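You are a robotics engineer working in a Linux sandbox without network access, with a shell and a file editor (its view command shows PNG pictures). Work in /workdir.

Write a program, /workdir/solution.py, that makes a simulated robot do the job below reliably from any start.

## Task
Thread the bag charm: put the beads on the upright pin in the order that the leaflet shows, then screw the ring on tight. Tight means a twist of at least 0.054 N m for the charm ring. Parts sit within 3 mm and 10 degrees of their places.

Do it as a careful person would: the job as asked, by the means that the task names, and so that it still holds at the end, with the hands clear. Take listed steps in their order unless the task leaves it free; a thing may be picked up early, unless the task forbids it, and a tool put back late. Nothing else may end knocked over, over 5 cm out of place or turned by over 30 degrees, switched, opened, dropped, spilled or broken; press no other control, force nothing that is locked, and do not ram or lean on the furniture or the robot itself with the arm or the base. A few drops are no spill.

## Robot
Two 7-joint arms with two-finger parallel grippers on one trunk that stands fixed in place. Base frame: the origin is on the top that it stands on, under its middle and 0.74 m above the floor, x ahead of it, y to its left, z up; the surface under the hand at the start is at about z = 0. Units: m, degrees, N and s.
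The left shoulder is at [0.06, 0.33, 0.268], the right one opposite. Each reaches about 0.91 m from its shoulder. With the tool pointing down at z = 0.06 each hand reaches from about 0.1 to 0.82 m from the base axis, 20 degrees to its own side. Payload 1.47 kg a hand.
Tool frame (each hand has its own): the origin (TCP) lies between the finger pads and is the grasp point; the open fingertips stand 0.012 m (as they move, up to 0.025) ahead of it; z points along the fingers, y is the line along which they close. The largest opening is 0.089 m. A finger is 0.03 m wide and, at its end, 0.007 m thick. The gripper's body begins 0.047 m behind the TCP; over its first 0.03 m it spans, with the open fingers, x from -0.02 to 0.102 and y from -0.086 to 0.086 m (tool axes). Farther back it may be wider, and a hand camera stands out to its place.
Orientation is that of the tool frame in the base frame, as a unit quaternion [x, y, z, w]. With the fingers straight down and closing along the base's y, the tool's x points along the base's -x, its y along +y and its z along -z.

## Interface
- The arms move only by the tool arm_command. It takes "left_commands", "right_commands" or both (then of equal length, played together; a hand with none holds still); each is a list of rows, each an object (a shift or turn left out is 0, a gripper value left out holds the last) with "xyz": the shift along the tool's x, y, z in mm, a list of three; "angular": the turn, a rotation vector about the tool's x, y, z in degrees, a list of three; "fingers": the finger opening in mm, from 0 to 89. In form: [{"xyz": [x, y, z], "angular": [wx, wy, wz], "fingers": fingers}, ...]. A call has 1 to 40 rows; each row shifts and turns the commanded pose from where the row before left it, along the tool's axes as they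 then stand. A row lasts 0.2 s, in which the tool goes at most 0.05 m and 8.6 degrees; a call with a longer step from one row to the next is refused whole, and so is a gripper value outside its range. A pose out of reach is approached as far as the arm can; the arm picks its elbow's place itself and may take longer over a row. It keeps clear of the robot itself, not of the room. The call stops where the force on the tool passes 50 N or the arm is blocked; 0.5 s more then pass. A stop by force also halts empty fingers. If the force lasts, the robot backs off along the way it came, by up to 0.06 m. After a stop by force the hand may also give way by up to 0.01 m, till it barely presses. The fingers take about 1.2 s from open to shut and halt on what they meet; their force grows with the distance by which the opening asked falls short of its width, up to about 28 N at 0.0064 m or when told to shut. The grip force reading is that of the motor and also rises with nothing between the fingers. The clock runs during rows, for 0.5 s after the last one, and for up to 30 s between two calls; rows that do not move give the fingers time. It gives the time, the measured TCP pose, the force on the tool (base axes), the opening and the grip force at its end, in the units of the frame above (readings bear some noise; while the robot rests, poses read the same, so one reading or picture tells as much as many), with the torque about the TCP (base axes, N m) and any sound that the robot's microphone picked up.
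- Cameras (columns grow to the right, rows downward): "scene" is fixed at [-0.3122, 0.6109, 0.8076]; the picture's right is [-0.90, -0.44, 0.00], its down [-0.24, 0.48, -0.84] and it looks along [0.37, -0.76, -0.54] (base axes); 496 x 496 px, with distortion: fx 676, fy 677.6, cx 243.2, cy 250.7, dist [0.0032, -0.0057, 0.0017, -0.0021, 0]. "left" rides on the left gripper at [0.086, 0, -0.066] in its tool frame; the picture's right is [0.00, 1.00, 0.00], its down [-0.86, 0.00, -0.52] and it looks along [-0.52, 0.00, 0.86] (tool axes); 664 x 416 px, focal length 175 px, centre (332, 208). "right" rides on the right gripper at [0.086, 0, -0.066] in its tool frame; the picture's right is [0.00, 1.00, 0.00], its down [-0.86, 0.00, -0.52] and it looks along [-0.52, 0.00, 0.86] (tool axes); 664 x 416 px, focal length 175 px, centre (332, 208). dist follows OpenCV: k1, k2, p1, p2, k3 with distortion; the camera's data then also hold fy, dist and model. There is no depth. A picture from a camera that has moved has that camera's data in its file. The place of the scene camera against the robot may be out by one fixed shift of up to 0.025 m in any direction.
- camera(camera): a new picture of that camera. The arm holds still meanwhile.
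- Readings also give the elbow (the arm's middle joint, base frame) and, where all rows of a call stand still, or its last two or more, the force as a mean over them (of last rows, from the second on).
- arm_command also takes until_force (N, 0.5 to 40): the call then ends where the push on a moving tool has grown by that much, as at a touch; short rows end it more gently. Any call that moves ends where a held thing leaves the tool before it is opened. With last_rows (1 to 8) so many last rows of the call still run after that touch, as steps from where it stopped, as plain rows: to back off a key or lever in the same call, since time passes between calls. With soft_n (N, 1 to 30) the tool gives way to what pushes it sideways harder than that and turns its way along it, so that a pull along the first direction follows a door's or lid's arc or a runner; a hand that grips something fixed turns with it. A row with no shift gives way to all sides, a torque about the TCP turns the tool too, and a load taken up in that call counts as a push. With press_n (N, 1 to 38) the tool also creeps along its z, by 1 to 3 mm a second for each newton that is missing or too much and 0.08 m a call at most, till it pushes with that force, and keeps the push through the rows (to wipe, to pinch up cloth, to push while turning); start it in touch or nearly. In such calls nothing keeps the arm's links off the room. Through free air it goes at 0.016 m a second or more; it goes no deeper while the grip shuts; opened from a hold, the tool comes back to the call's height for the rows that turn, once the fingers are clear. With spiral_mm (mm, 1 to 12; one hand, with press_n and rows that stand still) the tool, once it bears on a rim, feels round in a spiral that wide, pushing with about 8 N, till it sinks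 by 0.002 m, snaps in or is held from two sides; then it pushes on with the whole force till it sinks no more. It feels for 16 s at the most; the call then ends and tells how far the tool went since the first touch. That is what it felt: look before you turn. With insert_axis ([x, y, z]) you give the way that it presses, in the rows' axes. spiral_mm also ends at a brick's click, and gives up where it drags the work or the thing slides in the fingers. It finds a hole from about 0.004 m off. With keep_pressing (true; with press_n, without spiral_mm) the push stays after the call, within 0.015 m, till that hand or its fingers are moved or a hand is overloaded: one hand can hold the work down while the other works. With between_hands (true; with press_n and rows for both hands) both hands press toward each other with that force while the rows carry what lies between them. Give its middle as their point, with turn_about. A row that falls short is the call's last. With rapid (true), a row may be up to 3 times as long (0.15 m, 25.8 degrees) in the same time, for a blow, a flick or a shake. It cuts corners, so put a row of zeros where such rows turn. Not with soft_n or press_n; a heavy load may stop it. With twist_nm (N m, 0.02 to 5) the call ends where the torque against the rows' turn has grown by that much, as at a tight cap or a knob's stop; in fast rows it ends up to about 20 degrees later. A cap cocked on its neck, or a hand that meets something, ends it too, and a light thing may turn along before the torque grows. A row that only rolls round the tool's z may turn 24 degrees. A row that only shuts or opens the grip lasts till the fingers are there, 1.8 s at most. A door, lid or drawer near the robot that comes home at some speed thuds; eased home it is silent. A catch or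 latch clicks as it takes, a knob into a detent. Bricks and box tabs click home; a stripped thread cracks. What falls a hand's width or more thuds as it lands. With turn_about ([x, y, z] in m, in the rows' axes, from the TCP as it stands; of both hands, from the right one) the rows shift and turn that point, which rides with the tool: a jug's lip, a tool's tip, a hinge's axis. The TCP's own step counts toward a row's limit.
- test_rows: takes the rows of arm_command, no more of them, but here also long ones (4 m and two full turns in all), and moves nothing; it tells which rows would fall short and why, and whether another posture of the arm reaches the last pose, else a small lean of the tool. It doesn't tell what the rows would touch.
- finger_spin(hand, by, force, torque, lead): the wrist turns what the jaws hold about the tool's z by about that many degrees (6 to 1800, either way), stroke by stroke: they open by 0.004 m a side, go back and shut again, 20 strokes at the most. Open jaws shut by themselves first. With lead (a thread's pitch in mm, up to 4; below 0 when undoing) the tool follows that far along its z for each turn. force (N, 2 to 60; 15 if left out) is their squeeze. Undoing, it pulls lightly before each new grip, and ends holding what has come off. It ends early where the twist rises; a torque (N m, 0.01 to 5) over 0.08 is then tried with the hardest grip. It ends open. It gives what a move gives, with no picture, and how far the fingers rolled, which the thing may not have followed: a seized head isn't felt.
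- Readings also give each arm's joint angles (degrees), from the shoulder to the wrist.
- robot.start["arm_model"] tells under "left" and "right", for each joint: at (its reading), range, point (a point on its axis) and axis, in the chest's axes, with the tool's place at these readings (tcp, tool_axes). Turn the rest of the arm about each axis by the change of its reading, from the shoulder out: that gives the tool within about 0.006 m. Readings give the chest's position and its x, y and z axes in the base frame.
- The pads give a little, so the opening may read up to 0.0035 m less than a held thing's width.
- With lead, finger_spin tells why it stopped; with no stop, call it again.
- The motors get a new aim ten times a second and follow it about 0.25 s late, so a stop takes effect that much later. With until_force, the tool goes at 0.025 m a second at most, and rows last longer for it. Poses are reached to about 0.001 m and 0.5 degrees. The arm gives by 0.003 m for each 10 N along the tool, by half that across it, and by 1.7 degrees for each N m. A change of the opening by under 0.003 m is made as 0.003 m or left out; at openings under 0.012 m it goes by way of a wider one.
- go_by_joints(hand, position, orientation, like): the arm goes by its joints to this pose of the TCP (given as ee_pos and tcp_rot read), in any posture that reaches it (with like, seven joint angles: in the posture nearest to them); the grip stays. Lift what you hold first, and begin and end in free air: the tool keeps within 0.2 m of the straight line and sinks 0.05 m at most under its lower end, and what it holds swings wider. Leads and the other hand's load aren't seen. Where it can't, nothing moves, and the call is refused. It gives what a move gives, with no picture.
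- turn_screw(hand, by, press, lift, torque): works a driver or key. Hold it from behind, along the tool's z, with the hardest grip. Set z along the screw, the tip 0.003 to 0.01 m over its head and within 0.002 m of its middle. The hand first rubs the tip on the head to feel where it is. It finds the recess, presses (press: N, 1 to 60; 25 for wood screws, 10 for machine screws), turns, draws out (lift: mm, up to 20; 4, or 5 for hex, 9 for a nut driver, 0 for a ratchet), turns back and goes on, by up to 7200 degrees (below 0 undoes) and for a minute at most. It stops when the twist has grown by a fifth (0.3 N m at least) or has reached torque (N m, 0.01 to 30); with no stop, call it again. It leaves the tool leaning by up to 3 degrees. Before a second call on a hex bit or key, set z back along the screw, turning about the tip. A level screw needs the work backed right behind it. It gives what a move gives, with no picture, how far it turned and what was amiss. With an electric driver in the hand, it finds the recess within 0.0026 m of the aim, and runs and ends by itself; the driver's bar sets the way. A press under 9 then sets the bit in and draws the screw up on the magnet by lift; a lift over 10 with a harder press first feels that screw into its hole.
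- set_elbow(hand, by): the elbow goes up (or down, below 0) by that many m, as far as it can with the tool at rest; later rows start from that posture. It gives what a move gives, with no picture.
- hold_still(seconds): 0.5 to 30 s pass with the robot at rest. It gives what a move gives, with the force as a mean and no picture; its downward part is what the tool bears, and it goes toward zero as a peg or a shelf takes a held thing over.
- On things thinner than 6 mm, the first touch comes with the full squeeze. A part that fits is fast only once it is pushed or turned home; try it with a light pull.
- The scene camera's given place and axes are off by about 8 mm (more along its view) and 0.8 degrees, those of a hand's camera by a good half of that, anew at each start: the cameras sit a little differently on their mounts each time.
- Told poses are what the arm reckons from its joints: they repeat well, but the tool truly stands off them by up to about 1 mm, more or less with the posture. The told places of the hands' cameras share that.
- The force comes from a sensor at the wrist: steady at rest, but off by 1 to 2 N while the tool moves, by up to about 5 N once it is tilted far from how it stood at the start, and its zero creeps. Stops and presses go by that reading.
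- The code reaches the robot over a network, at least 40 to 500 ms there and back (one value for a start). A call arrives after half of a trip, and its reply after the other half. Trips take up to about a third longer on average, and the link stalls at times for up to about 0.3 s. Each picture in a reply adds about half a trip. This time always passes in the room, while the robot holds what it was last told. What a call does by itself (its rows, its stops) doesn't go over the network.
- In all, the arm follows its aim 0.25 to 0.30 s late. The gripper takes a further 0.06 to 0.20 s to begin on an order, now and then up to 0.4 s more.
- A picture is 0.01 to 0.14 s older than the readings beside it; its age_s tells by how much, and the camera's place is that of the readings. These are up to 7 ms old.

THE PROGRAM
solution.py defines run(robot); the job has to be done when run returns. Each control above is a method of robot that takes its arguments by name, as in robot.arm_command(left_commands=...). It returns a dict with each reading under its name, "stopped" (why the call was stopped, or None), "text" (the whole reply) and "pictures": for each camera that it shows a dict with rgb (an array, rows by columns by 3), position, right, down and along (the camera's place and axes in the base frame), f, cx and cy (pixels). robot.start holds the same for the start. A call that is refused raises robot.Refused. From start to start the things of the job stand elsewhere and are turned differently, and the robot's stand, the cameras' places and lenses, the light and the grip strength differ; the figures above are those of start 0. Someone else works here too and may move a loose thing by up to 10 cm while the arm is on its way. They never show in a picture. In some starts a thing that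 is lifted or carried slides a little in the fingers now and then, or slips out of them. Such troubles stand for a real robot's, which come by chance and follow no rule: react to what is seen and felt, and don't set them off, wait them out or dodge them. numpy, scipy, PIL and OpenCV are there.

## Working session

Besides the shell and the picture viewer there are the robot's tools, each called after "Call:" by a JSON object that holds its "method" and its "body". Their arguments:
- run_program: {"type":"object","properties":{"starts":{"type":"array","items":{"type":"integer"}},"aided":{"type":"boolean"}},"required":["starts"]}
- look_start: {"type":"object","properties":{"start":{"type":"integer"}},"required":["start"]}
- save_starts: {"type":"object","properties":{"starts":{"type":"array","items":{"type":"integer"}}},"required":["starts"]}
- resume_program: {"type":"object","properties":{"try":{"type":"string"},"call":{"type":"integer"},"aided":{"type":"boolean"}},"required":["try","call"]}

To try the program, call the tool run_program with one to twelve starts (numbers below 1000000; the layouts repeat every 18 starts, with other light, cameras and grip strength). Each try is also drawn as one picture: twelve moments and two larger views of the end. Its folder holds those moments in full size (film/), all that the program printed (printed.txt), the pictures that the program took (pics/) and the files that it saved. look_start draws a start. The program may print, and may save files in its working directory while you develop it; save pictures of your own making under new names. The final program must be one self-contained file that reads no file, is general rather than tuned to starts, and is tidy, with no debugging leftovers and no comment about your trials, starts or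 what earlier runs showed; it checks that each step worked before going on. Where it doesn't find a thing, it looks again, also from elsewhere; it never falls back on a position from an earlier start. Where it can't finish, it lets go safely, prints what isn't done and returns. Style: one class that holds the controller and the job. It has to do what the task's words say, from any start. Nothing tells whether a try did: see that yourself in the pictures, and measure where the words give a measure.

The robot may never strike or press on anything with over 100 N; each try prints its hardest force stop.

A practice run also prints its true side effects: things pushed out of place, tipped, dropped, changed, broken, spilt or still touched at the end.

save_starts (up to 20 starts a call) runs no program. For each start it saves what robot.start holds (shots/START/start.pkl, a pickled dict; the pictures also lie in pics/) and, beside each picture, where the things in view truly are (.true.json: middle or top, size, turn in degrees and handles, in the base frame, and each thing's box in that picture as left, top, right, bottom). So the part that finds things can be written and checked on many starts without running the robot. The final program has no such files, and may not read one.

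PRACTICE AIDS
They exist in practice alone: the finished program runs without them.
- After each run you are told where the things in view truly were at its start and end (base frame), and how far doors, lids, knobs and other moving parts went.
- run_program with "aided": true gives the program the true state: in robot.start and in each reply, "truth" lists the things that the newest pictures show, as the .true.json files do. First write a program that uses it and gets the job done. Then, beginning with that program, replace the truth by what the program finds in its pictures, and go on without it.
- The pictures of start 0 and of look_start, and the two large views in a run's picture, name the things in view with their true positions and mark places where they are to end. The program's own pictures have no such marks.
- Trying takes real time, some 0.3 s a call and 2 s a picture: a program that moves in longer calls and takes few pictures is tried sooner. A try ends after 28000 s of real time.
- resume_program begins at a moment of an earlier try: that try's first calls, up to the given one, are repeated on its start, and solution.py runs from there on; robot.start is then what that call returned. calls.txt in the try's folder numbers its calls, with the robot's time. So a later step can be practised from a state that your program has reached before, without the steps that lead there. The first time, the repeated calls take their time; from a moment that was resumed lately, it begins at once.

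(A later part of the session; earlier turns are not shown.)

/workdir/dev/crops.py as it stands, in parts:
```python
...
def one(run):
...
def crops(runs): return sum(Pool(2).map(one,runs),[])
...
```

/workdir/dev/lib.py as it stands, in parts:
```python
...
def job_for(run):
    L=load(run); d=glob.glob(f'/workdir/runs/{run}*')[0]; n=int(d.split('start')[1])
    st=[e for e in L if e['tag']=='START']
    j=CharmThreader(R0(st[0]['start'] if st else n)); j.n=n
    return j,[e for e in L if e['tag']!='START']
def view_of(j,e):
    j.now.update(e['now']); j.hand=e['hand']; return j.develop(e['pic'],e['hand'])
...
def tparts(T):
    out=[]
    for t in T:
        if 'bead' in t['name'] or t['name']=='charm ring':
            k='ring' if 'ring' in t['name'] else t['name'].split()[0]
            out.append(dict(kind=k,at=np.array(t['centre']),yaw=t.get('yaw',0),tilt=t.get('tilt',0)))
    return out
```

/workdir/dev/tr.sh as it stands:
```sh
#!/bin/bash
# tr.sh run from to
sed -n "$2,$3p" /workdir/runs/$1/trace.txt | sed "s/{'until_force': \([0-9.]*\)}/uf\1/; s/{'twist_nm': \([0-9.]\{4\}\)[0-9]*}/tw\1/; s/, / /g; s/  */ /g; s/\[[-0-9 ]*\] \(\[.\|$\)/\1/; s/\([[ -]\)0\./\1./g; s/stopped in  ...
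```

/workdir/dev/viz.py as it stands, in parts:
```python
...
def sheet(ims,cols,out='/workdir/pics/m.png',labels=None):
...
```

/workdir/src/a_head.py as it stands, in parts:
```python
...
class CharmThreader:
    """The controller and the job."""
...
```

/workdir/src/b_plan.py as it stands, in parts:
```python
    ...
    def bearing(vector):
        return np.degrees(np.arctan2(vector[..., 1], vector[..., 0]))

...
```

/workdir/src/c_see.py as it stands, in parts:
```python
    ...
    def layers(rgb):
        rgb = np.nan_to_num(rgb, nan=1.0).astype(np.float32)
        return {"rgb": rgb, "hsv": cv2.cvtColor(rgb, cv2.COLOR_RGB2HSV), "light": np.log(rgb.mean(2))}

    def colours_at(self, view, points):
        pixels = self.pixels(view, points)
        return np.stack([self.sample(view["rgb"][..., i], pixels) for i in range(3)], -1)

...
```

Call:
{"method": "run_program", "body": {"starts": [1,14], "aided": true}}

```text
start 1: the program ran to its end; ended at 1559 s after 750 calls; force stops 0; side effects: none; picture: runs/022_start1/film.png
truly, at the start (base frame, m): gold flat bead middle [0.447, 0.186, 0.01], turned 63.0 degrees; teal round bead middle [0.633, 0.342, 0.013], turned 51.0 degrees; white round bead middle [0.398, 0.214, 0.013], turned 59.0 degrees; pink square bead middle [0.587, 0.468, 0.013], turned 44.0 degrees; purple round bead middle [0.486, 0.218, 0.013], turned 45.0 degrees; white round bead middle [0.603, 0.394, 0.013], turned 45.0 degrees; red round bead middle [0.398, 0.274, 0.013], turned 49.0 degrees; gold flat bead middle [0.65, 0.382, 0.01], turned 47.0 degrees; charm ring middle [0.56, 0.412, 0.022], turned 43.0 degrees; bag charm leaflet middle [0.334, 0.491, 0.133], turned 40.0 degrees; charm pin middle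 [0.504, 0.33, 0.073], turned 45.0 degrees; nail buffer block middle [0.338, -0.083, 0.045], turned 45.0 degrees; black round bead middle [0.448, 0.245, 0.013], turned 45.0 degrees; pink polish bottle middle [0.288, -0.132, 0.035], turned 45.0 degrees; yellow square bead middle [0.624, 0.422, 0.013], turned 45.0 degrees
truly, at the end (base frame, m): gold flat bead middle [0.505, 0.33, 0.037], turned -120.0 degrees; teal round bead middle [0.633, 0.342, 0.013], turned 51.0 degrees; white round bead middle [0.398, 0.214, 0.013], turned 59.0 degrees; pink square bead middle [0.505, 0.33, 0.048], turned -134.0 degrees; purple round bead middle [0.505, 0.33, 0.061], turned -117.0 degrees; white round bead middle [0.612, 0.393, 0.013], turned 38.0 degrees; red round bead middle [0.398, 0.274, 0.013], turned 49.0 degrees; gold flat bead middle [0.505, 0.331, 0.072], turned 63.0 degrees; charm ring middle [0.504, 0.33, 0.152], turned 20.0 degrees; charm pin middle [0.504, 0.33, 0.073], turned 46.0 degrees; black round bead middle [0.448, 0.245, 0.013], turned 45.0 degrees; yellow square bead middle [0.624, 0.422, 0.013], turned 45.0 degrees; bag charm leaflet middle [0.332, 0.494, 0.133], turned 39.0 degrees; mascara carton middle [0.716, 0.585, 0.009], turned 48.0 degrees; powder compact middle [0.801, 0.5, 0.009], turned 45.0 degrees
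truly, parts that move: pink gift box inner wall turns from 90 (shut) to 0 (open) degrees: -0 at the start, -0 to -0 on the way, -0 at the end; pink gift box wall top turns from 90 (shut) to 0 (open) degrees: -0 at the start, -0 to -0 on the way, -0 at the end
3 looks True 11 parts
[no gold TRIED m1 t0/0] [no gold m0 t0/?] [DROP] [search gold 1] [no gold TRIED m1 t0/180] [no gold m0 t0/?] [no gold TRIED m0 t0/?] [no gold TRIED m1 t0/?] [no gold m1 t0/?] [move gold l-12 t0/?] [SLIP gold thread/caught w0.0] 
[DROP] [search pink 1] [no pink m2 t0/180] [no pink m3 t0/180] [move pink l-12 t0/180] pink l 1 ; 
[DROP] [search purple 1] [no purple m0 t43/90] [move purple l20 t43/90] [no purple m2 t43/67] [move purple l45 t66/67] [no purple m1 t66/113] [move purple l0 t66/113] [no purple m1 t66/113] [move purple l-6 t66/113] [no purple m2 t43/67] [no purple m0 t66/67] [move purple l-6 t66/67] [no purple m1 t43/90] [move purple l20 t43/90] [no purple m4 t66/113] [move purple l62 t66/113] [no purple m2 t43/43] [move purple l45 t43/43] purple l 1 ; 
gold l 1 ; 
[DROP] [search ring 1] [move ring l62 t97/104] [no ring m0 t0/?] [no ring m0 t97/104] [move ring l-6 t97/104] [no ring m2 t0/0] [no gold m2 t0/0] [search ring 1] ring r 1 ; 
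DONE 1558.0 wall 1416 cpu 244

start 14: the program ran to its end; ended at 1684 s after 764 calls; force stops 0; side effects: chm bead8 tipped; chm bead8 was pushed out of place; picture: runs/022_start14/film.png
truly, at the start (base frame, m): gold flat bead middle [0.2, -0.156, 0.01], turned -78.0 degrees; teal round bead middle [0.114, -0.395, 0.013], turned -99.0 degrees; white round bead middle [0.13, -0.154, 0.013], turned -123.0 degrees; pink square bead middle [0.205, -0.45, 0.013], turned -82.0 degrees; purple round bead middle [0.097, -0.188, 0.013], turned -91.0 degrees; white round bead middle [0.157, -0.39, 0.013], turned -86.0 degrees; red round bead middle [0.201, -0.197, 0.013], turned -78.0 degrees; charm ring middle [0.19, -0.384, 0.022], turned -100.0 degrees; bag charm leaflet middle [0.392, -0.224, 0.133], turned -81.0 degrees; pink gift box right front ear middle [0.047, -0.776, 0.002], turned to -0.0 degrees (shut 90.0, open 0.0); powder compact middle [0.086, -0.62, 0.009], turned -90.0 degrees; pink gift box wall top middle [0.156, -0.743, 0.002], turned to -0.0 degrees (shut 90.0, open 0.0); pink gift box inner wall middle [0.156, -0.713, 0.002], turned to -0.0 degrees (shut 90.0, open 0.0); pink gift box front wall middle [0.156, -0.774, 0.002], turned to -0.0 degrees (shut 90.0, open 0.0); pink gift box right side middle [0.047, -0.868, 0.002], turned to -0.0 degrees (shut 90.0, open 0.0); mascara carton middle [0.206, -0.62, 0.009], turned -87.0 degrees
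truly, at the end (base frame, m): gold flat bead middle [0.2, -0.156, 0.01], turned -78.0 degrees; teal round bead middle [0.176, -0.29, 0.04], turned -155.0 degrees; white round bead middle [0.176, -0.289, 0.054], turned -117.0 degrees; pink square bead middle [0.205, -0.45, 0.013], turned -82.0 degrees; purple round bead middle [0.097, -0.188, 0.013], turned -91.0 degrees; white round bead middle [0.12, -0.085, 0.008], turned 146.0 degrees; red round bead middle [0.176, -0.29, 0.068], turned -88.0 degrees; gold flat bead middle [0.126, -0.446, 0.01], turned -108.0 degrees; charm ring middle [0.176, -0.29, 0.152], turned -155.0 degrees; charm pin middle [0.176, -0.29, 0.073], turned -89.0 degrees; black round bead middle [0.16, -0.19, 0.014], turned -92.0 degrees; bag charm leaflet middle [0.392, -0.224, 0.133], turned -81.0 degrees; yellow square bead middle [0.156, -0.44, 0.013], turned -90.0 degrees; mascara carton middle [0.206, -0.62, 0.009], turned -87.0 degrees; powder compact middle [0.086, -0.62, 0.009], turned -90.0 degrees; pink gift box left front ear middle [0.265, -0.776, 0.002], turned to -0.0 degrees (shut 90.0, open 0.0)
truly, parts that move: pink gift box right front ear turns from 90 (shut) to 0 (open) degrees: -0 at the start, -0 to -0 on the way, -0 at the end; pink gift box wall top turns from 90 (shut) to 0 (open) degrees: -0 at the start, -0 to -0 on the way, -0 at the end; pink gift box inner wall turns from 90 (shut) to 0 (open) degrees: -0 at the start, -0 to -0 on the way, -0 at the end; pink gift box front wall turns from 90 (shut) to 0 (open) degrees: -0 at the start, -0 to -0 on the way, -0 at the end; pink gift box right side turns from 90 (shut) to 0 (open) degrees: -0 at the start, -0 to -0 on the way, -0 at the end; pink gift box left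 front ear turns from 90 (shut) to 0 (open) degrees: -0 at the start, -0 to -0 on the way, -0 at the end; pink gift box right back ear turns from 90 (shut) to 0 (open) degrees: 0 at the start, 0 to 0 on the way, 0 at the end; pink gift box left side turns from 90 (shut) to 0 (open) degrees: -0 at the start, -0 to -0 on the way, -0 at the end
3 looks True 11 parts
[move white l45 t0/0] [no teal m0 t0/0] [DROP] [search teal 1] [move teal l55 t43/43] [no teal m3 t0/0] teal l 1 ; 
[DROP] white l 1 ; 
[no white TRIED m0 t0/?] [no white TRIED m0 t0/?] [no white TRIED m0 t0/?] [no white TRIED m0 t0/?] [no white TRIED m0 t0/?] [no white TRIED m0 t0/?] [no white TRIED m0 t0/?] [no white TRIED m0 t0/?] [no white TRIED m0 t0/?] [no white TRIED m0 t0/?] [no white TRIED m0 t0/?] [no white TRIED m0 t0/?] [no white TRIED m0 t0/?] [no white TRIED m0 t0/?] [no white TRIED m0 t0/?] [no white TRIED m0 t0/?] [no white TRIED m0 t0/?] [no white TRIED m0 t0/?] [no white TRIED m0 t0/?] [no white TRIED m0 t0/?] [no white TRIED m0 t0/?] [no white TRIED m0 t0/?] [no white TRIED m0 t0/?] [no white TRIED m0 t0/?] the white part could not be put on the pin

[DROP] [search red 1] [no red m1 t43/67] [move red l32 t43/67] [no red m1 t66/90] [move red l-6 t66/90] [no red m9 t66/90] [move red l-6 t66/90] [search red 1] [no red m5 t66/113] [move red l62 t0/113] [no red m2 t66/113] [move red l-6 t66/113] [no red m1 t43/67] [no red m1 t43/67] [move red l20 t43/67] [no red m2 t43/113] [move red l20 t43/113] [no red m2 t66/90] [move red l-6 t66/90] [no red m8 t66/90] [move red l62 t90/90] red l 1 ; 
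[DROP] [search ring 1] [move ring l-12 t97/104] [no ring m7 t0/0] ring l 1 ; 
DONE 1683.5 wall 1623 cpu 374
```

```bash
cd /workdir && grep -n "== gold\|DROP\|SLIP\|== pink" runs/022_start1/trace.txt | head -20; dev/tr.sh 022_start1 22 75 170
```

```text
26:== gold
50:== gold
63:== gold
90:DROP
98:== gold
129:== gold
143:== gold
160:== gold
176:== gold
190:== gold
223:== gold
262:SLIP
270:== pink
297:DROP
305:== pink
331:== pink
346:== pink
379:== pink
455:DROP
917:== gold
 parts tea yel? red pin? rin? pur gol whi whi gol bla
 parts tea yel red pin rin pur? gol whi? whi gol? bla?
 plans left [(0.34 [17 9 12 114 -38 88 136] 2)]
 plans right [(0.53 [56 31 -4 90 55 29 -74] 2)]
== gold
 CHOSE [.4477 .1869 .006 ] 0 0 {'gold': 2.5}
 plans left [(0.27 [29 12 19 111 -37 91 139] 2)]
 plans right [(0.21 [31 14 11 113 58 39 -96] 2)]
 plans right [(0.08 [-3 -23 -16 129 41 68 -92] 2)]
 go_ r n0 t37 [.4766 -.3361 .3562] F [.2 .3 .3] Tz .0 w .026 
 go_ l n0 t39 [.4392 .1381 .2176] F [-1.2 -.4 .4] Tz -.13 w .0256 
GO left {'opening': .026 'cost': .12 'heading': 80.0 'lean': 45.0 'ready': 1.0} 9.1s
 arm l n1 26.0 t40 [.4392 .1382 .2175] F [-1.1 -.4 .3] Tz -.11 w .0256 
 arm l n8 t42 [.4388 .1388 .0774] F [-1.2 -.4 .5] Tz -.12 w .0256 
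 LOOK 3 pick gold
 parts tea? yel? red pin? rin? pur gol? whi whi? gol bla
 T gold flat bead [.447 .186 .01] 63.0 0
 T gold flat bead [.65 .382 .01] 47.0 0
 arm l n1 26.0 t46 [.4388 .1387 .0777] F [-1.2 -.4 .5] Tz -.12 w .0256 
 arm l n3 t47 [.443 .1583 .0557] F [-1.0 -.5 .4] Tz -.09 w .0256 
 arm l n10 uf4 t50 [.4462 .1782 .0348] F [-1.1 -.2 .4] Tz -.12 w .0256 
 arm l n14 uf3 t51 [.4465 .1777 .0348] F [-1.2 -.1 .6] Tz -.13 w .0256 ["TOUCH@3
 arm l n4 t53 [.4461 .1787 .0359] F [-1.3 -.5 .3] Tz -.12 w .0256 
 arm l n1 0 t54 [.4461 .1786 .0359] F [-1.1 -.5 .4] Tz -.1 w .0 
 arm l n1 26.0 t56 [.4461 .1787 .0359] F [-1.1 -.4 .3] Tz -.1 w .026 
 arm l n7 t58 [.4459 .1791 .0659] F [-1.2 -.5 .4] Tz -.12 w .026 
 arm l n6 t60 [.4409 .1508 .0939] F [-1.0 -.2 .4] Tz -.11 w .026 
 arm l n7 t62 [.4419 .1515 .2182] F [-1.2 -.3 .1] Tz -.12 w .026 
== gold
 CHOSE [.4473 .1855 .006 ] 0 0 {'gold': 34.1}
 plans left [(0.36 [44 22 -4 95 -26 100 144] 2)]
 plans right [(0.34 [30 16 11 110 55 44 -98] 2)]
 go_ l n0 t66 [.4561 .1369 .2178] F [-1.3 -.4 .0] Tz -.15 w .026 
GO left {'opening': .026 'cost': .157 'heading': 100.0 'lean': 45.0 'ready': 1.0} 2.6s
 arm l n1 26.0 t66 [.4559 .137 .2176] F [-1.4 -.4 -.1] Tz -.15 w .026 
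 arm l n8 t69 [.4562 .137 .0768] F [-1.7 -.6 .0] Tz -.17 w .026 
 LOOK 4 pick gold
 parts tea? yel? red pin? rin? pur gol? whi whi? gol
 T gold flat bead [.425 .207 .01] 62.0 0
 T gold flat bead [.65 .382 .01] 47.0 0
 arm l n8 t73 [.4557 .1378 .2186] F [-1.6 -.5 .0] Tz -.15 w .026 
== gold
 CHOSE [.4252 .2063 .006 ] 0 0 {'gold': 23.4}
 plans left [(0.98 [37 33 -16 77 -2 114 164] 2)]
 plans right [(0.8 [67 25 7 96 -55 62 106] 2)]
 go_ l n0 t76 [.4662 .1768 .2175] F [-1.9 -1.4 -.6] Tz -.23 w .026 
GO left {'opening': .026 'cost': .385 'heading': 145.0 'lean': 45.0 'ready': 1.0} 1.9s
 arm l n1 26.0 t77 [.4665 .1772 .2175] F [-1.9 -1.3 -.5] Tz -.23 w .026 
 arm l n8 t79 [.4673 .1778 .0772] F [-1.8 -1.4 -.3] Tz -.22 w .026 
 LOOK 5 pick gold
 parts tea? yel? red pin? rin? pur? gol? whi whi? gol bla
 T gold flat bead [.425 .207 .01] 62.0 0
 T gold flat bead [.65 .382 .01] 47.0 0
 arm l n1 26.0 t82 [.4672 .1779 .0774] F [-1.8 -1.5 -.4] Tz -.22 w .026 
```

```bash
cd /workdir && export OMP_NUM_THREADS=1 OPENBLAS_NUM_THREADS=1; python - <<'EOF'
__name__='x'
exec(open('dev/crops.py').read())
C=one('022_start1')+one('022_start14')
S=[];seen=set()
for c in C:
    key=(c['kind'],tuple(c['at']),tuple(np.round(c['eye'],2)))
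    if c['tq']>10 and c['range']<0.215 and key not in seen and c['kind']!='white': S.append(c); seen.add(key)
S=S[:48]
sheet([cv2.resize(np.nan_to_num(c['rgb'][44:77,44:77])*1.6,None,fx=3.3,fy=3.3,interpolation=cv2.INTER_CUBIC) for c in S],12,labels=['%d y%d v%d@%d'%(c['tilt'],c['yaw'],np.degrees(np.arccos((c['eye']-c['foot'])[2]/c['range'])),CharmThreader.bearing(c['eye']-c['foot'])) for c in S])
EOF
```

```text
(no output)
```

View /workdir/pics/m.png

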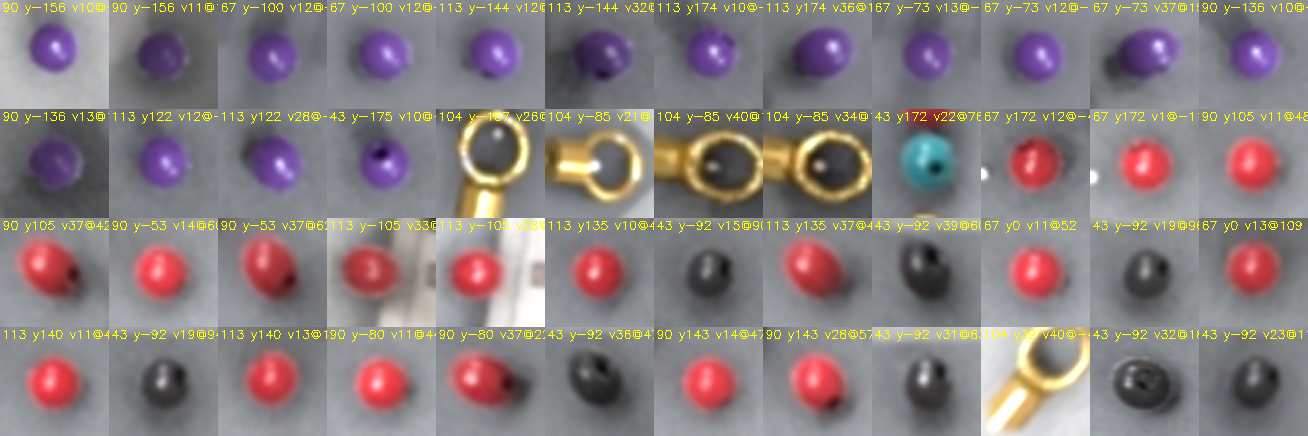

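```bash
cd /workdir && export OMP_NUM_THREADS=1 OPENBLAS_NUM_THREADS=1; cat > /tmp/v1.py <<'EOF'
__name__='x'
exec(open('dev/crops.py').read())
C=one('022_start1')+one('022_start14')+one('020_start7')
S=[];seen=set()
for c in C:
    key=(c['kind'],tuple(c['at']),tuple(np.round(c['eye'],2)))
    if c['tq']>10 and c['range']<0.215 and key not in seen and c['kind'] in('white','red','purple','teal'): S.append(c); seen.add(key)
S=S[:39]+[c for c in C if c['tq']<10 and c['kind'] in('purple','gold','red') and 0.2<c['range']<0.3][::25][:3]
def pits(rgb):
    light=CharmThreader.layers(rgb)['light']
    light=cv2.morphologyEx(light,cv2.MORPH_OPEN,cv2.getStructuringElement(cv2.MORPH_ELLIPSE,(5,5)))
    xx,yy,xy=(ndimage.gaussian_filter(light,1.3,order=o) for o in((0,2),(2,0),(1,1)))
    return ((xx+yy)/2-np.hypot((xx-yy)/2,xy))
ims=[];lab=[]
for c in S:
    p=pits(c['rgb'])[46:75,46:75]
    a=cv2.resize(np.nan_to_num(c['rgb'][46:75,46:75])*1.6,None,fx=3,fy=3,interpolation=cv2.INTER_CUBIC)
    b=cv2.resize(np.clip(p/0.04,0,1)*255,None,fx=3,fy=3,interpolation=cv2.INTER_CUBIC)
    ims.append(np.vstack([a,np.dstack([b]*3)])); lab.append('%d %.3f'%(c['tq'],p[5:-5,5:-5].max()))
sheet(ims,14,labels=lab)
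EOF
python /tmp/v1.py
```

```text
(no output)
```

View /workdir/pics/m.png

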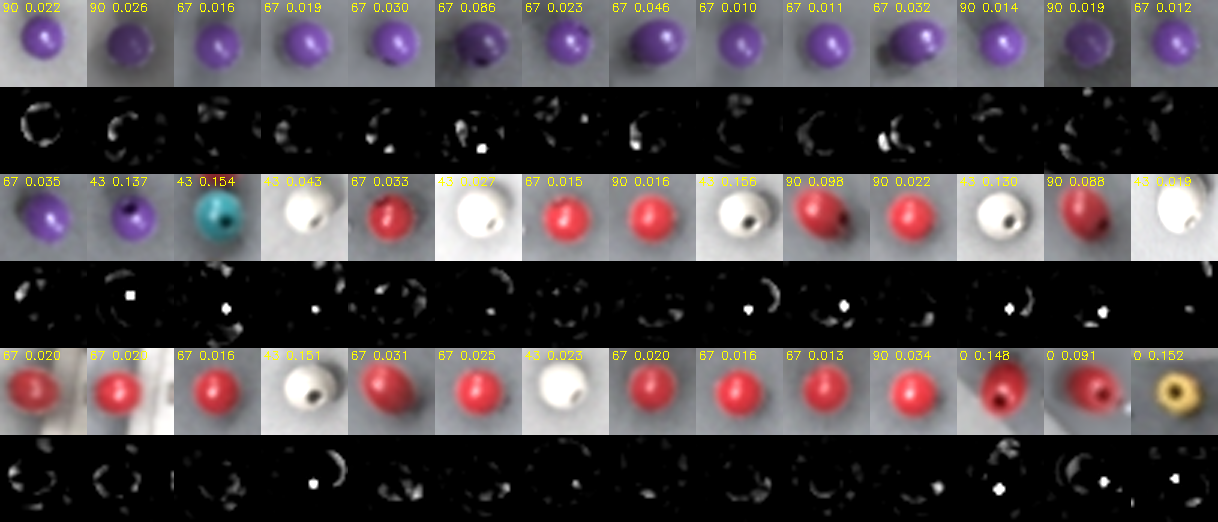

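```bash
cd /workdir && n=$(grep -n "== red" runs/022_start14/trace.txt | sed -n 5p | cut -d: -f1); dev/tr.sh 022_start14 $n $((n+52)) 130 | grep -v "plans\|parts"; echo; n=$(grep -n "== gold" runs/022_start1/trace.txt | sed -n 4p | cut -d: -f1); dev/tr.sh 022_start1 $n 270 130 | grep -v "plans\|parts\|\[.65" | cut -c1-110 | head -60
```

```text
== red
 CHOSE [ .129 -.1544 .006 ] 66 40 {'red': 32.2}
GO left None .0s
 go_ l n0 t908 [.1404 -.1241 .2175] F [-.8 .8 -1.6] Tz .1 w .0264 
 go_ l n0 t910 [.1306 -.1282 .217] F [-.5 .6 -1.4] Tz .04 w .0264 
 go_ l n0 t912 [.132 -.1337 .2206] F [-.6 .7 -1.1] Tz .03 w .0264 
 go_ l n0 t914 [.1424 -.1434 .2322] F [-.6 .7 -.5] Tz .0 w .0264 
GO left {'opening': .026 'cost': 7.055 'heading': 40.0 'lean': -6.0 'ready': .0} 7.3s
 arm l n1 26.0 t914 [.1426 -.1432 .2321] F [-.6 .6 -.5] Tz .01 w .0264 
 arm l n7 t917 [.1421 -.1425 .0915] F [-.7 .7 -.4] Tz .01 w .0264 
 LOOK 44 pick red
 T red round bead [.129 -.155 .013] 105.0 90
 arm l n1 26.0 t919 [.1421 -.1425 .0917] F [-.7 .5 -.4] Tz .01 w .0264 
 arm l n3 t921 [.1405 -.1461 .0627] F [-.6 .6 -.3] Tz .01 w .0264 
 arm l n11 uf4 t924 [.1383 -.146 .0328] F [-.7 .4 .5] Tz .01 w .0264 ["TOUCH@11
 arm l n14 uf3 t925 [.1384 -.1458 .0327] F [-.8 1.0 .3] Tz .01 w .0264 ["TOUCH@3
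 arm l n4 t927 [.1378 -.1471 .0341] F [-.5 .5 -.3] Tz .0 w .0264 
 arm l n1 0 t928 [.1378 -.1472 .034] F [-.9 1.6 2.3] Tz .0 w .0156 
 arm l n7 t930 [.1375 -.147 .0642] F [-.5 .5 -.7] Tz .01 w .0156 
 arm l n6 t932 [.141 -.1444 .1045] F [-.3 .3 -.1] Tz .01 w .0156 
 arm l n6 t934 [.1409 -.145 .2125] F [-.4 .4 -.5] Tz .0 w .0156 
 go_ l n0 t938 [.2629 -.1604 .1761] F [-.6 1.3 .4] Tz -.01 w .0156 
 go_ l n0 t940 [.1415 -.0897 .2012] F [-.9 1.5 -.9] Tz .14 w .0156 
GO left {'opening': .026 'cost': .126} 6.7s
 arm l n10 t942 [.1373 -.1162 .0462] F [-1.1 1.4 -1.0] Tz .17 w .0156 
 arm l n10 uf4 t945 [.1324 -.1412 .0332] F [-.8 2.5 .7] Tz .12 w .0156 
 arm l n14 uf3 t946 [.1325 -.1411 .0332] F [-.5 1.6 -.3] Tz .12 w .0156 ["TOUCH@3
 arm l n1 26.0 t948 [.1325 -.1411 .0331] F [-.8 1.6 -1.0] Tz .13 w .0256 
 arm l n6 t949 [.1324 -.1419 .0632] F [-.8 1.8 -1.1] Tz .13 w .0256 
 arm l n6 t951 [.139 -.1066 .0823] F [-.8 1.6 -.6] Tz .14 w .0256 
 arm l n7 t953 [.1396 -.1059 .214] F [-.8 1.6 -.5] Tz .15 w .0256 
== red
 CHOSE [ .1304 -.1546 .006 ] 0 260 {}
 go_ l n0 t957 [.1468 -.1088 .2169] F [-1.0 1.3 -1.0] Tz .14 w .0256 
GO left {'opening': .026 'cost': .054 'heading': 610.0 'lean': 45.0 'ready': 1.0} 3.2s
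 arm l n1 26.0 t958 [.1468 -.1089 .217] F [-1.0 1.4 -1.1] Tz .14 w .0256 
 arm l n7 t960 [.1479 -.1071 .0769] F [-.7 1.3 -1.5] Tz .12 w .0256 
 LOOK 45 pick red
 T red round bead [.124 -.161 .013] -53.0 90
 arm l n8 t964 [.1467 -.1071 .2188] F [-.8 1.1 -1.2] Tz .11 w .0256 
== red
 CHOSE [ .1237 -.1606 .006 ] 66 60 {'red': 29.1}
GO left None .0s
 go_ l n0 t974 [.2775 -.2238 .2909] F [-.7 1.4 .8] Tz -.03 w .0256 

== gold
 go_ l n0 t118 [.5461 .3312 .202] F [-.4 -.4 -.5] Tz -.01 w .0256 
 go_ l n0 t120 [.5701 .2318 .1276] F [-1.3 -.2 .2] Tz -.12 w .0256 
GO left {'cost': .706} 2.4s
 LOOK 6 look_at gold
 T gold flat bead [.591 .379 .01] 95.0 180
 CHOSE [.5912 .3792 .006 ] 0 0 {'gold': 4.0}
 go_ l n0 t126 [.577 .3275 .2161] F [-1.1 -.4 .2] Tz -.1 w .0256 
GO left {'opening': .026 'cost': 3.13 'heading': 75.0 'lean': 45.0 'ready': 1.0} 3.4s
 arm l n1 26.0 t127 [.577 .3275 .2161] F [-1.0 -.4 .2] Tz -.1 w .0256 
 arm l n7 t130 [.5782 .3277 .0765] F [-1.0 -.3 .4] Tz -.09 w .0256 
 LOOK 7 pick gold
 T gold flat bead [.591 .379 .01] 95.0 180
 arm l n1 26.0 t133 [.578 .3275 .0767] F [-1.0 -.4 .2] Tz -.09 w .0256 
 arm l n3 t135 [.583 .3461 .0559] F [-1.0 -.4 .4] Tz -.08 w .0256 
 arm l n11 uf4 t138 [.5885 .3662 .0346] F [-1.0 -.2 .8] Tz -.08 w .026 ["TOUCH@11
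 arm l n14 uf3 t140 [.5885 .3658 .0346] F [-1.3 -.3 .9] Tz -.07 w .026 ["TOUCH@3
 arm l n4 t141 [.5885 .3664 .0353] F [-1.0 -.3 .6] Tz -.11 w .0256 
 arm l n1 0 t143 [.5885 .3649 .0357] F [-.7 -1.8 2.3] Tz -.09 w .0 
 arm l n1 26.0 t144 [.5882 .3662 .0347] F [-1.1 -.3 .4] Tz -.11 w .026 
 arm l n7 t146 [.588 .3658 .0643] F [-1.1 -.2 .3] Tz -.11 w .026 
 arm l n6 t148 [.5809 .3386 .0937] F [-1.0 -.1 .4] Tz -.1 w .026 
 arm l n7 t150 [.5812 .3387 .2177] F [-1.1 -.4 .5] Tz -.11 w .026 
== gold
 CHOSE [.5915 .3784 .006 ] 0 0 {'gold': 34.7}
 go_ l n0 t154 [.5928 .372 .2028] F [-1.2 -.3 -.2] Tz -.1 w .026 
 go_ l n0 t156 [.5988 .3826 .1832] F [-1.0 -.5 -.5] Tz -.05 w .026 
 go_ l n0 t158 [.6099 .3905 .1843] F [-.6 -1.1 -.3] Tz -.06 w .026 
 go_ l n0 t160 [.6167 .4209 .2173] F [-.1 -2.2 .5] Tz -.1 w .026 
GO left {'opening': .026 'cost': 2.73 'heading': 240.0 'lean': 45.0 'ready': 1.0} 4.8s
 arm l n1 26.0 t161 [.6168 .4208 .2172] F [-.3 -2.2 .4] Tz -.09 w .026 
 arm l n7 t163 [.6158 .4216 .0779] F [.1 -2.4 1.1] Tz -.14 w .026 
 LOOK 8 pick gold
 arm l n8 t169 [.6152 .422 .2173] F [-.1 -2.1 .2] Tz -.1 w .026 
== gold
 CHOSE [.5981 .3849 .006 ] 0 0 {'white': 30.8 'gold': 32.7}
 go_ l n0 t173 [.6629 .3314 .2809] F [.7 -2.1 1.6] Tz -.02 w .026 
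 go_ l n0 t175 [.5538 .406 .2168] F [1.1 -1.1 1.6] Tz .05 w .026 
GO left {'opening': .026 'cost': .613 'heading': 335.0 'lean': 45.0 'ready': 1.0} 3.3s
 arm l n1 26.0 t176 [.5537 .4061 .2179] F [1.0 -1.1 1.6] Tz .05 w .026 
 arm l n8 t178 [.553 .4064 .0766] F [1.0 -.8 1.7] Tz .03 w .026 
 LOOK 9 pick gold
 arm l n1 26.0 t183 [.5528 .4063 .0768] F [1.0 -1.0 1.6] Tz .05 w .026 
 arm l n3 t184 [.5741 .3966 .056] F [.9 -.9 1.5] Tz .04 w .026 
 arm l n10 uf4 t187 [.587 .3908 .0421] F [1.2 -.9 1.6] Tz .03 w .026 ["TOUCH@9
 arm l n7 t189 [.5867 .3903 .0715] F [1.0 -1.1 1.5] Tz .05 w .026 
 arm l n6 t191 [.5604 .4026 .0995] F [1.1 -1.0 1.5] Tz .03 w .026 
 arm l n6 t193 [.5605 .4031 .2179] F [1.1 -.7 1.3] Tz .01 w .026 
== gold
 CHOSE [.5985 .3849 .006 ] 0 0 {'white': 53.9 'gold': 63.7}
 go_ l n0 t196 [.5613 .4164 .217] F [1.2 -1.2 1.6] Tz .02 w .026 
GO left {'opening': .026 'cost': .943 'heading': 320.0 'lean': 45.0 'ready': 1.0} 2.2s
 arm l n1 26.0 t197 [.5615 .4161 .2172] F [1.2 -1.1 1.6] Tz .01 w .026 
 arm l n7 t199 [.5606 .417 .0773] F [1.2 -1.4 1.4] Tz .01 w .026 
 LOOK 10 pick gold
 arm l n1 26.0 t203 [.5603 .4173 .0776] F [1.1 -1.3 1.6] Tz .02 w .026 
 arm l n3 t204 [.577 .4021 .0565] F [1.2 -1.2 1.7] Tz .01 w .026 
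 arm l n11 uf4 t207 [.5879 .3934 .043] F [1.2 -1.3 1.6] Tz .02 w .026 ["TOUCH@9
 arm l n7 t209 [.5869 .394 .0727] F [1.0 -1.4 1.4] Tz .03 w .026 
 arm l n5 t210 [.5649 .4116 .1005] F [1.3 -1.2 1.6] Tz .01 w .026 
```

```bash
cd /workdir && cat > dev/looks.py <<'EOF'
exec(open('/workdir/dev/lib.py').read())
j,L=job_for(sys.argv[1]); c=np.array([float(sys.argv[2]),float(sys.argv[3]),0.013]); half=float(sys.argv[4]); ims=[]
for i in sys.argv[5:]:
    e=L[int(i)]; v=view_of(j,e); g=c+np.stack(np.meshgrid(np.linspace(-half,half,260),np.linspace(half,-half,260),[0]),-1)[:,:,0]
    ims.append(np.nan_to_num(j.colours_at(v,g))*1.2); print(i,e['tag'],len(e['truth']),[(t['kind'],t['at'].tolist(),t['tilt']) for t in tparts(e['truth']) if np.linalg.norm((t['at']-c)[:2])<half])
sheet(ims,5,labels=sys.argv[5:])
EOF
python dev/looks.py 022_start1 0.595 0.385 0.05 6 7 8 9 10 11 12 13 14 15
```

```text
6 look_at gold 16 [('gold', [0.591, 0.379, 0.01], 180), ('white', [0.603, 0.394, 0.013], 0), ('ring', [0.56, 0.412, 0.022], 0), ('yellow', [0.624, 0.422, 0.013], 0)]
7 pick gold 16 [('gold', [0.591, 0.379, 0.01], 180), ('white', [0.603, 0.394, 0.013], 0), ('ring', [0.56, 0.412, 0.022], 0), ('yellow', [0.624, 0.422, 0.013], 0)]
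8 pick gold 0 []
9 pick gold 0 []
10 pick gold 0 []
11 pick gold 0 []
12 pick gold 0 []
13 pick gold 15 [('white', [0.612, 0.393, 0.013], 0), ('ring', [0.56, 0.412, 0.022], 0), ('yellow', [0.624, 0.422, 0.013], 0)]
14 sight gold 16 [('white', [0.612, 0.393, 0.013], 0), ('ring', [0.56, 0.412, 0.022], 0), ('yellow', [0.624, 0.422, 0.013], 0)]
15 sight gold 16 [('white', [0.612, 0.393, 0.013], 0), ('ring', [0.56, 0.412, 0.022], 0), ('yellow', [0.624, 0.422, 0.013], 0)]
```

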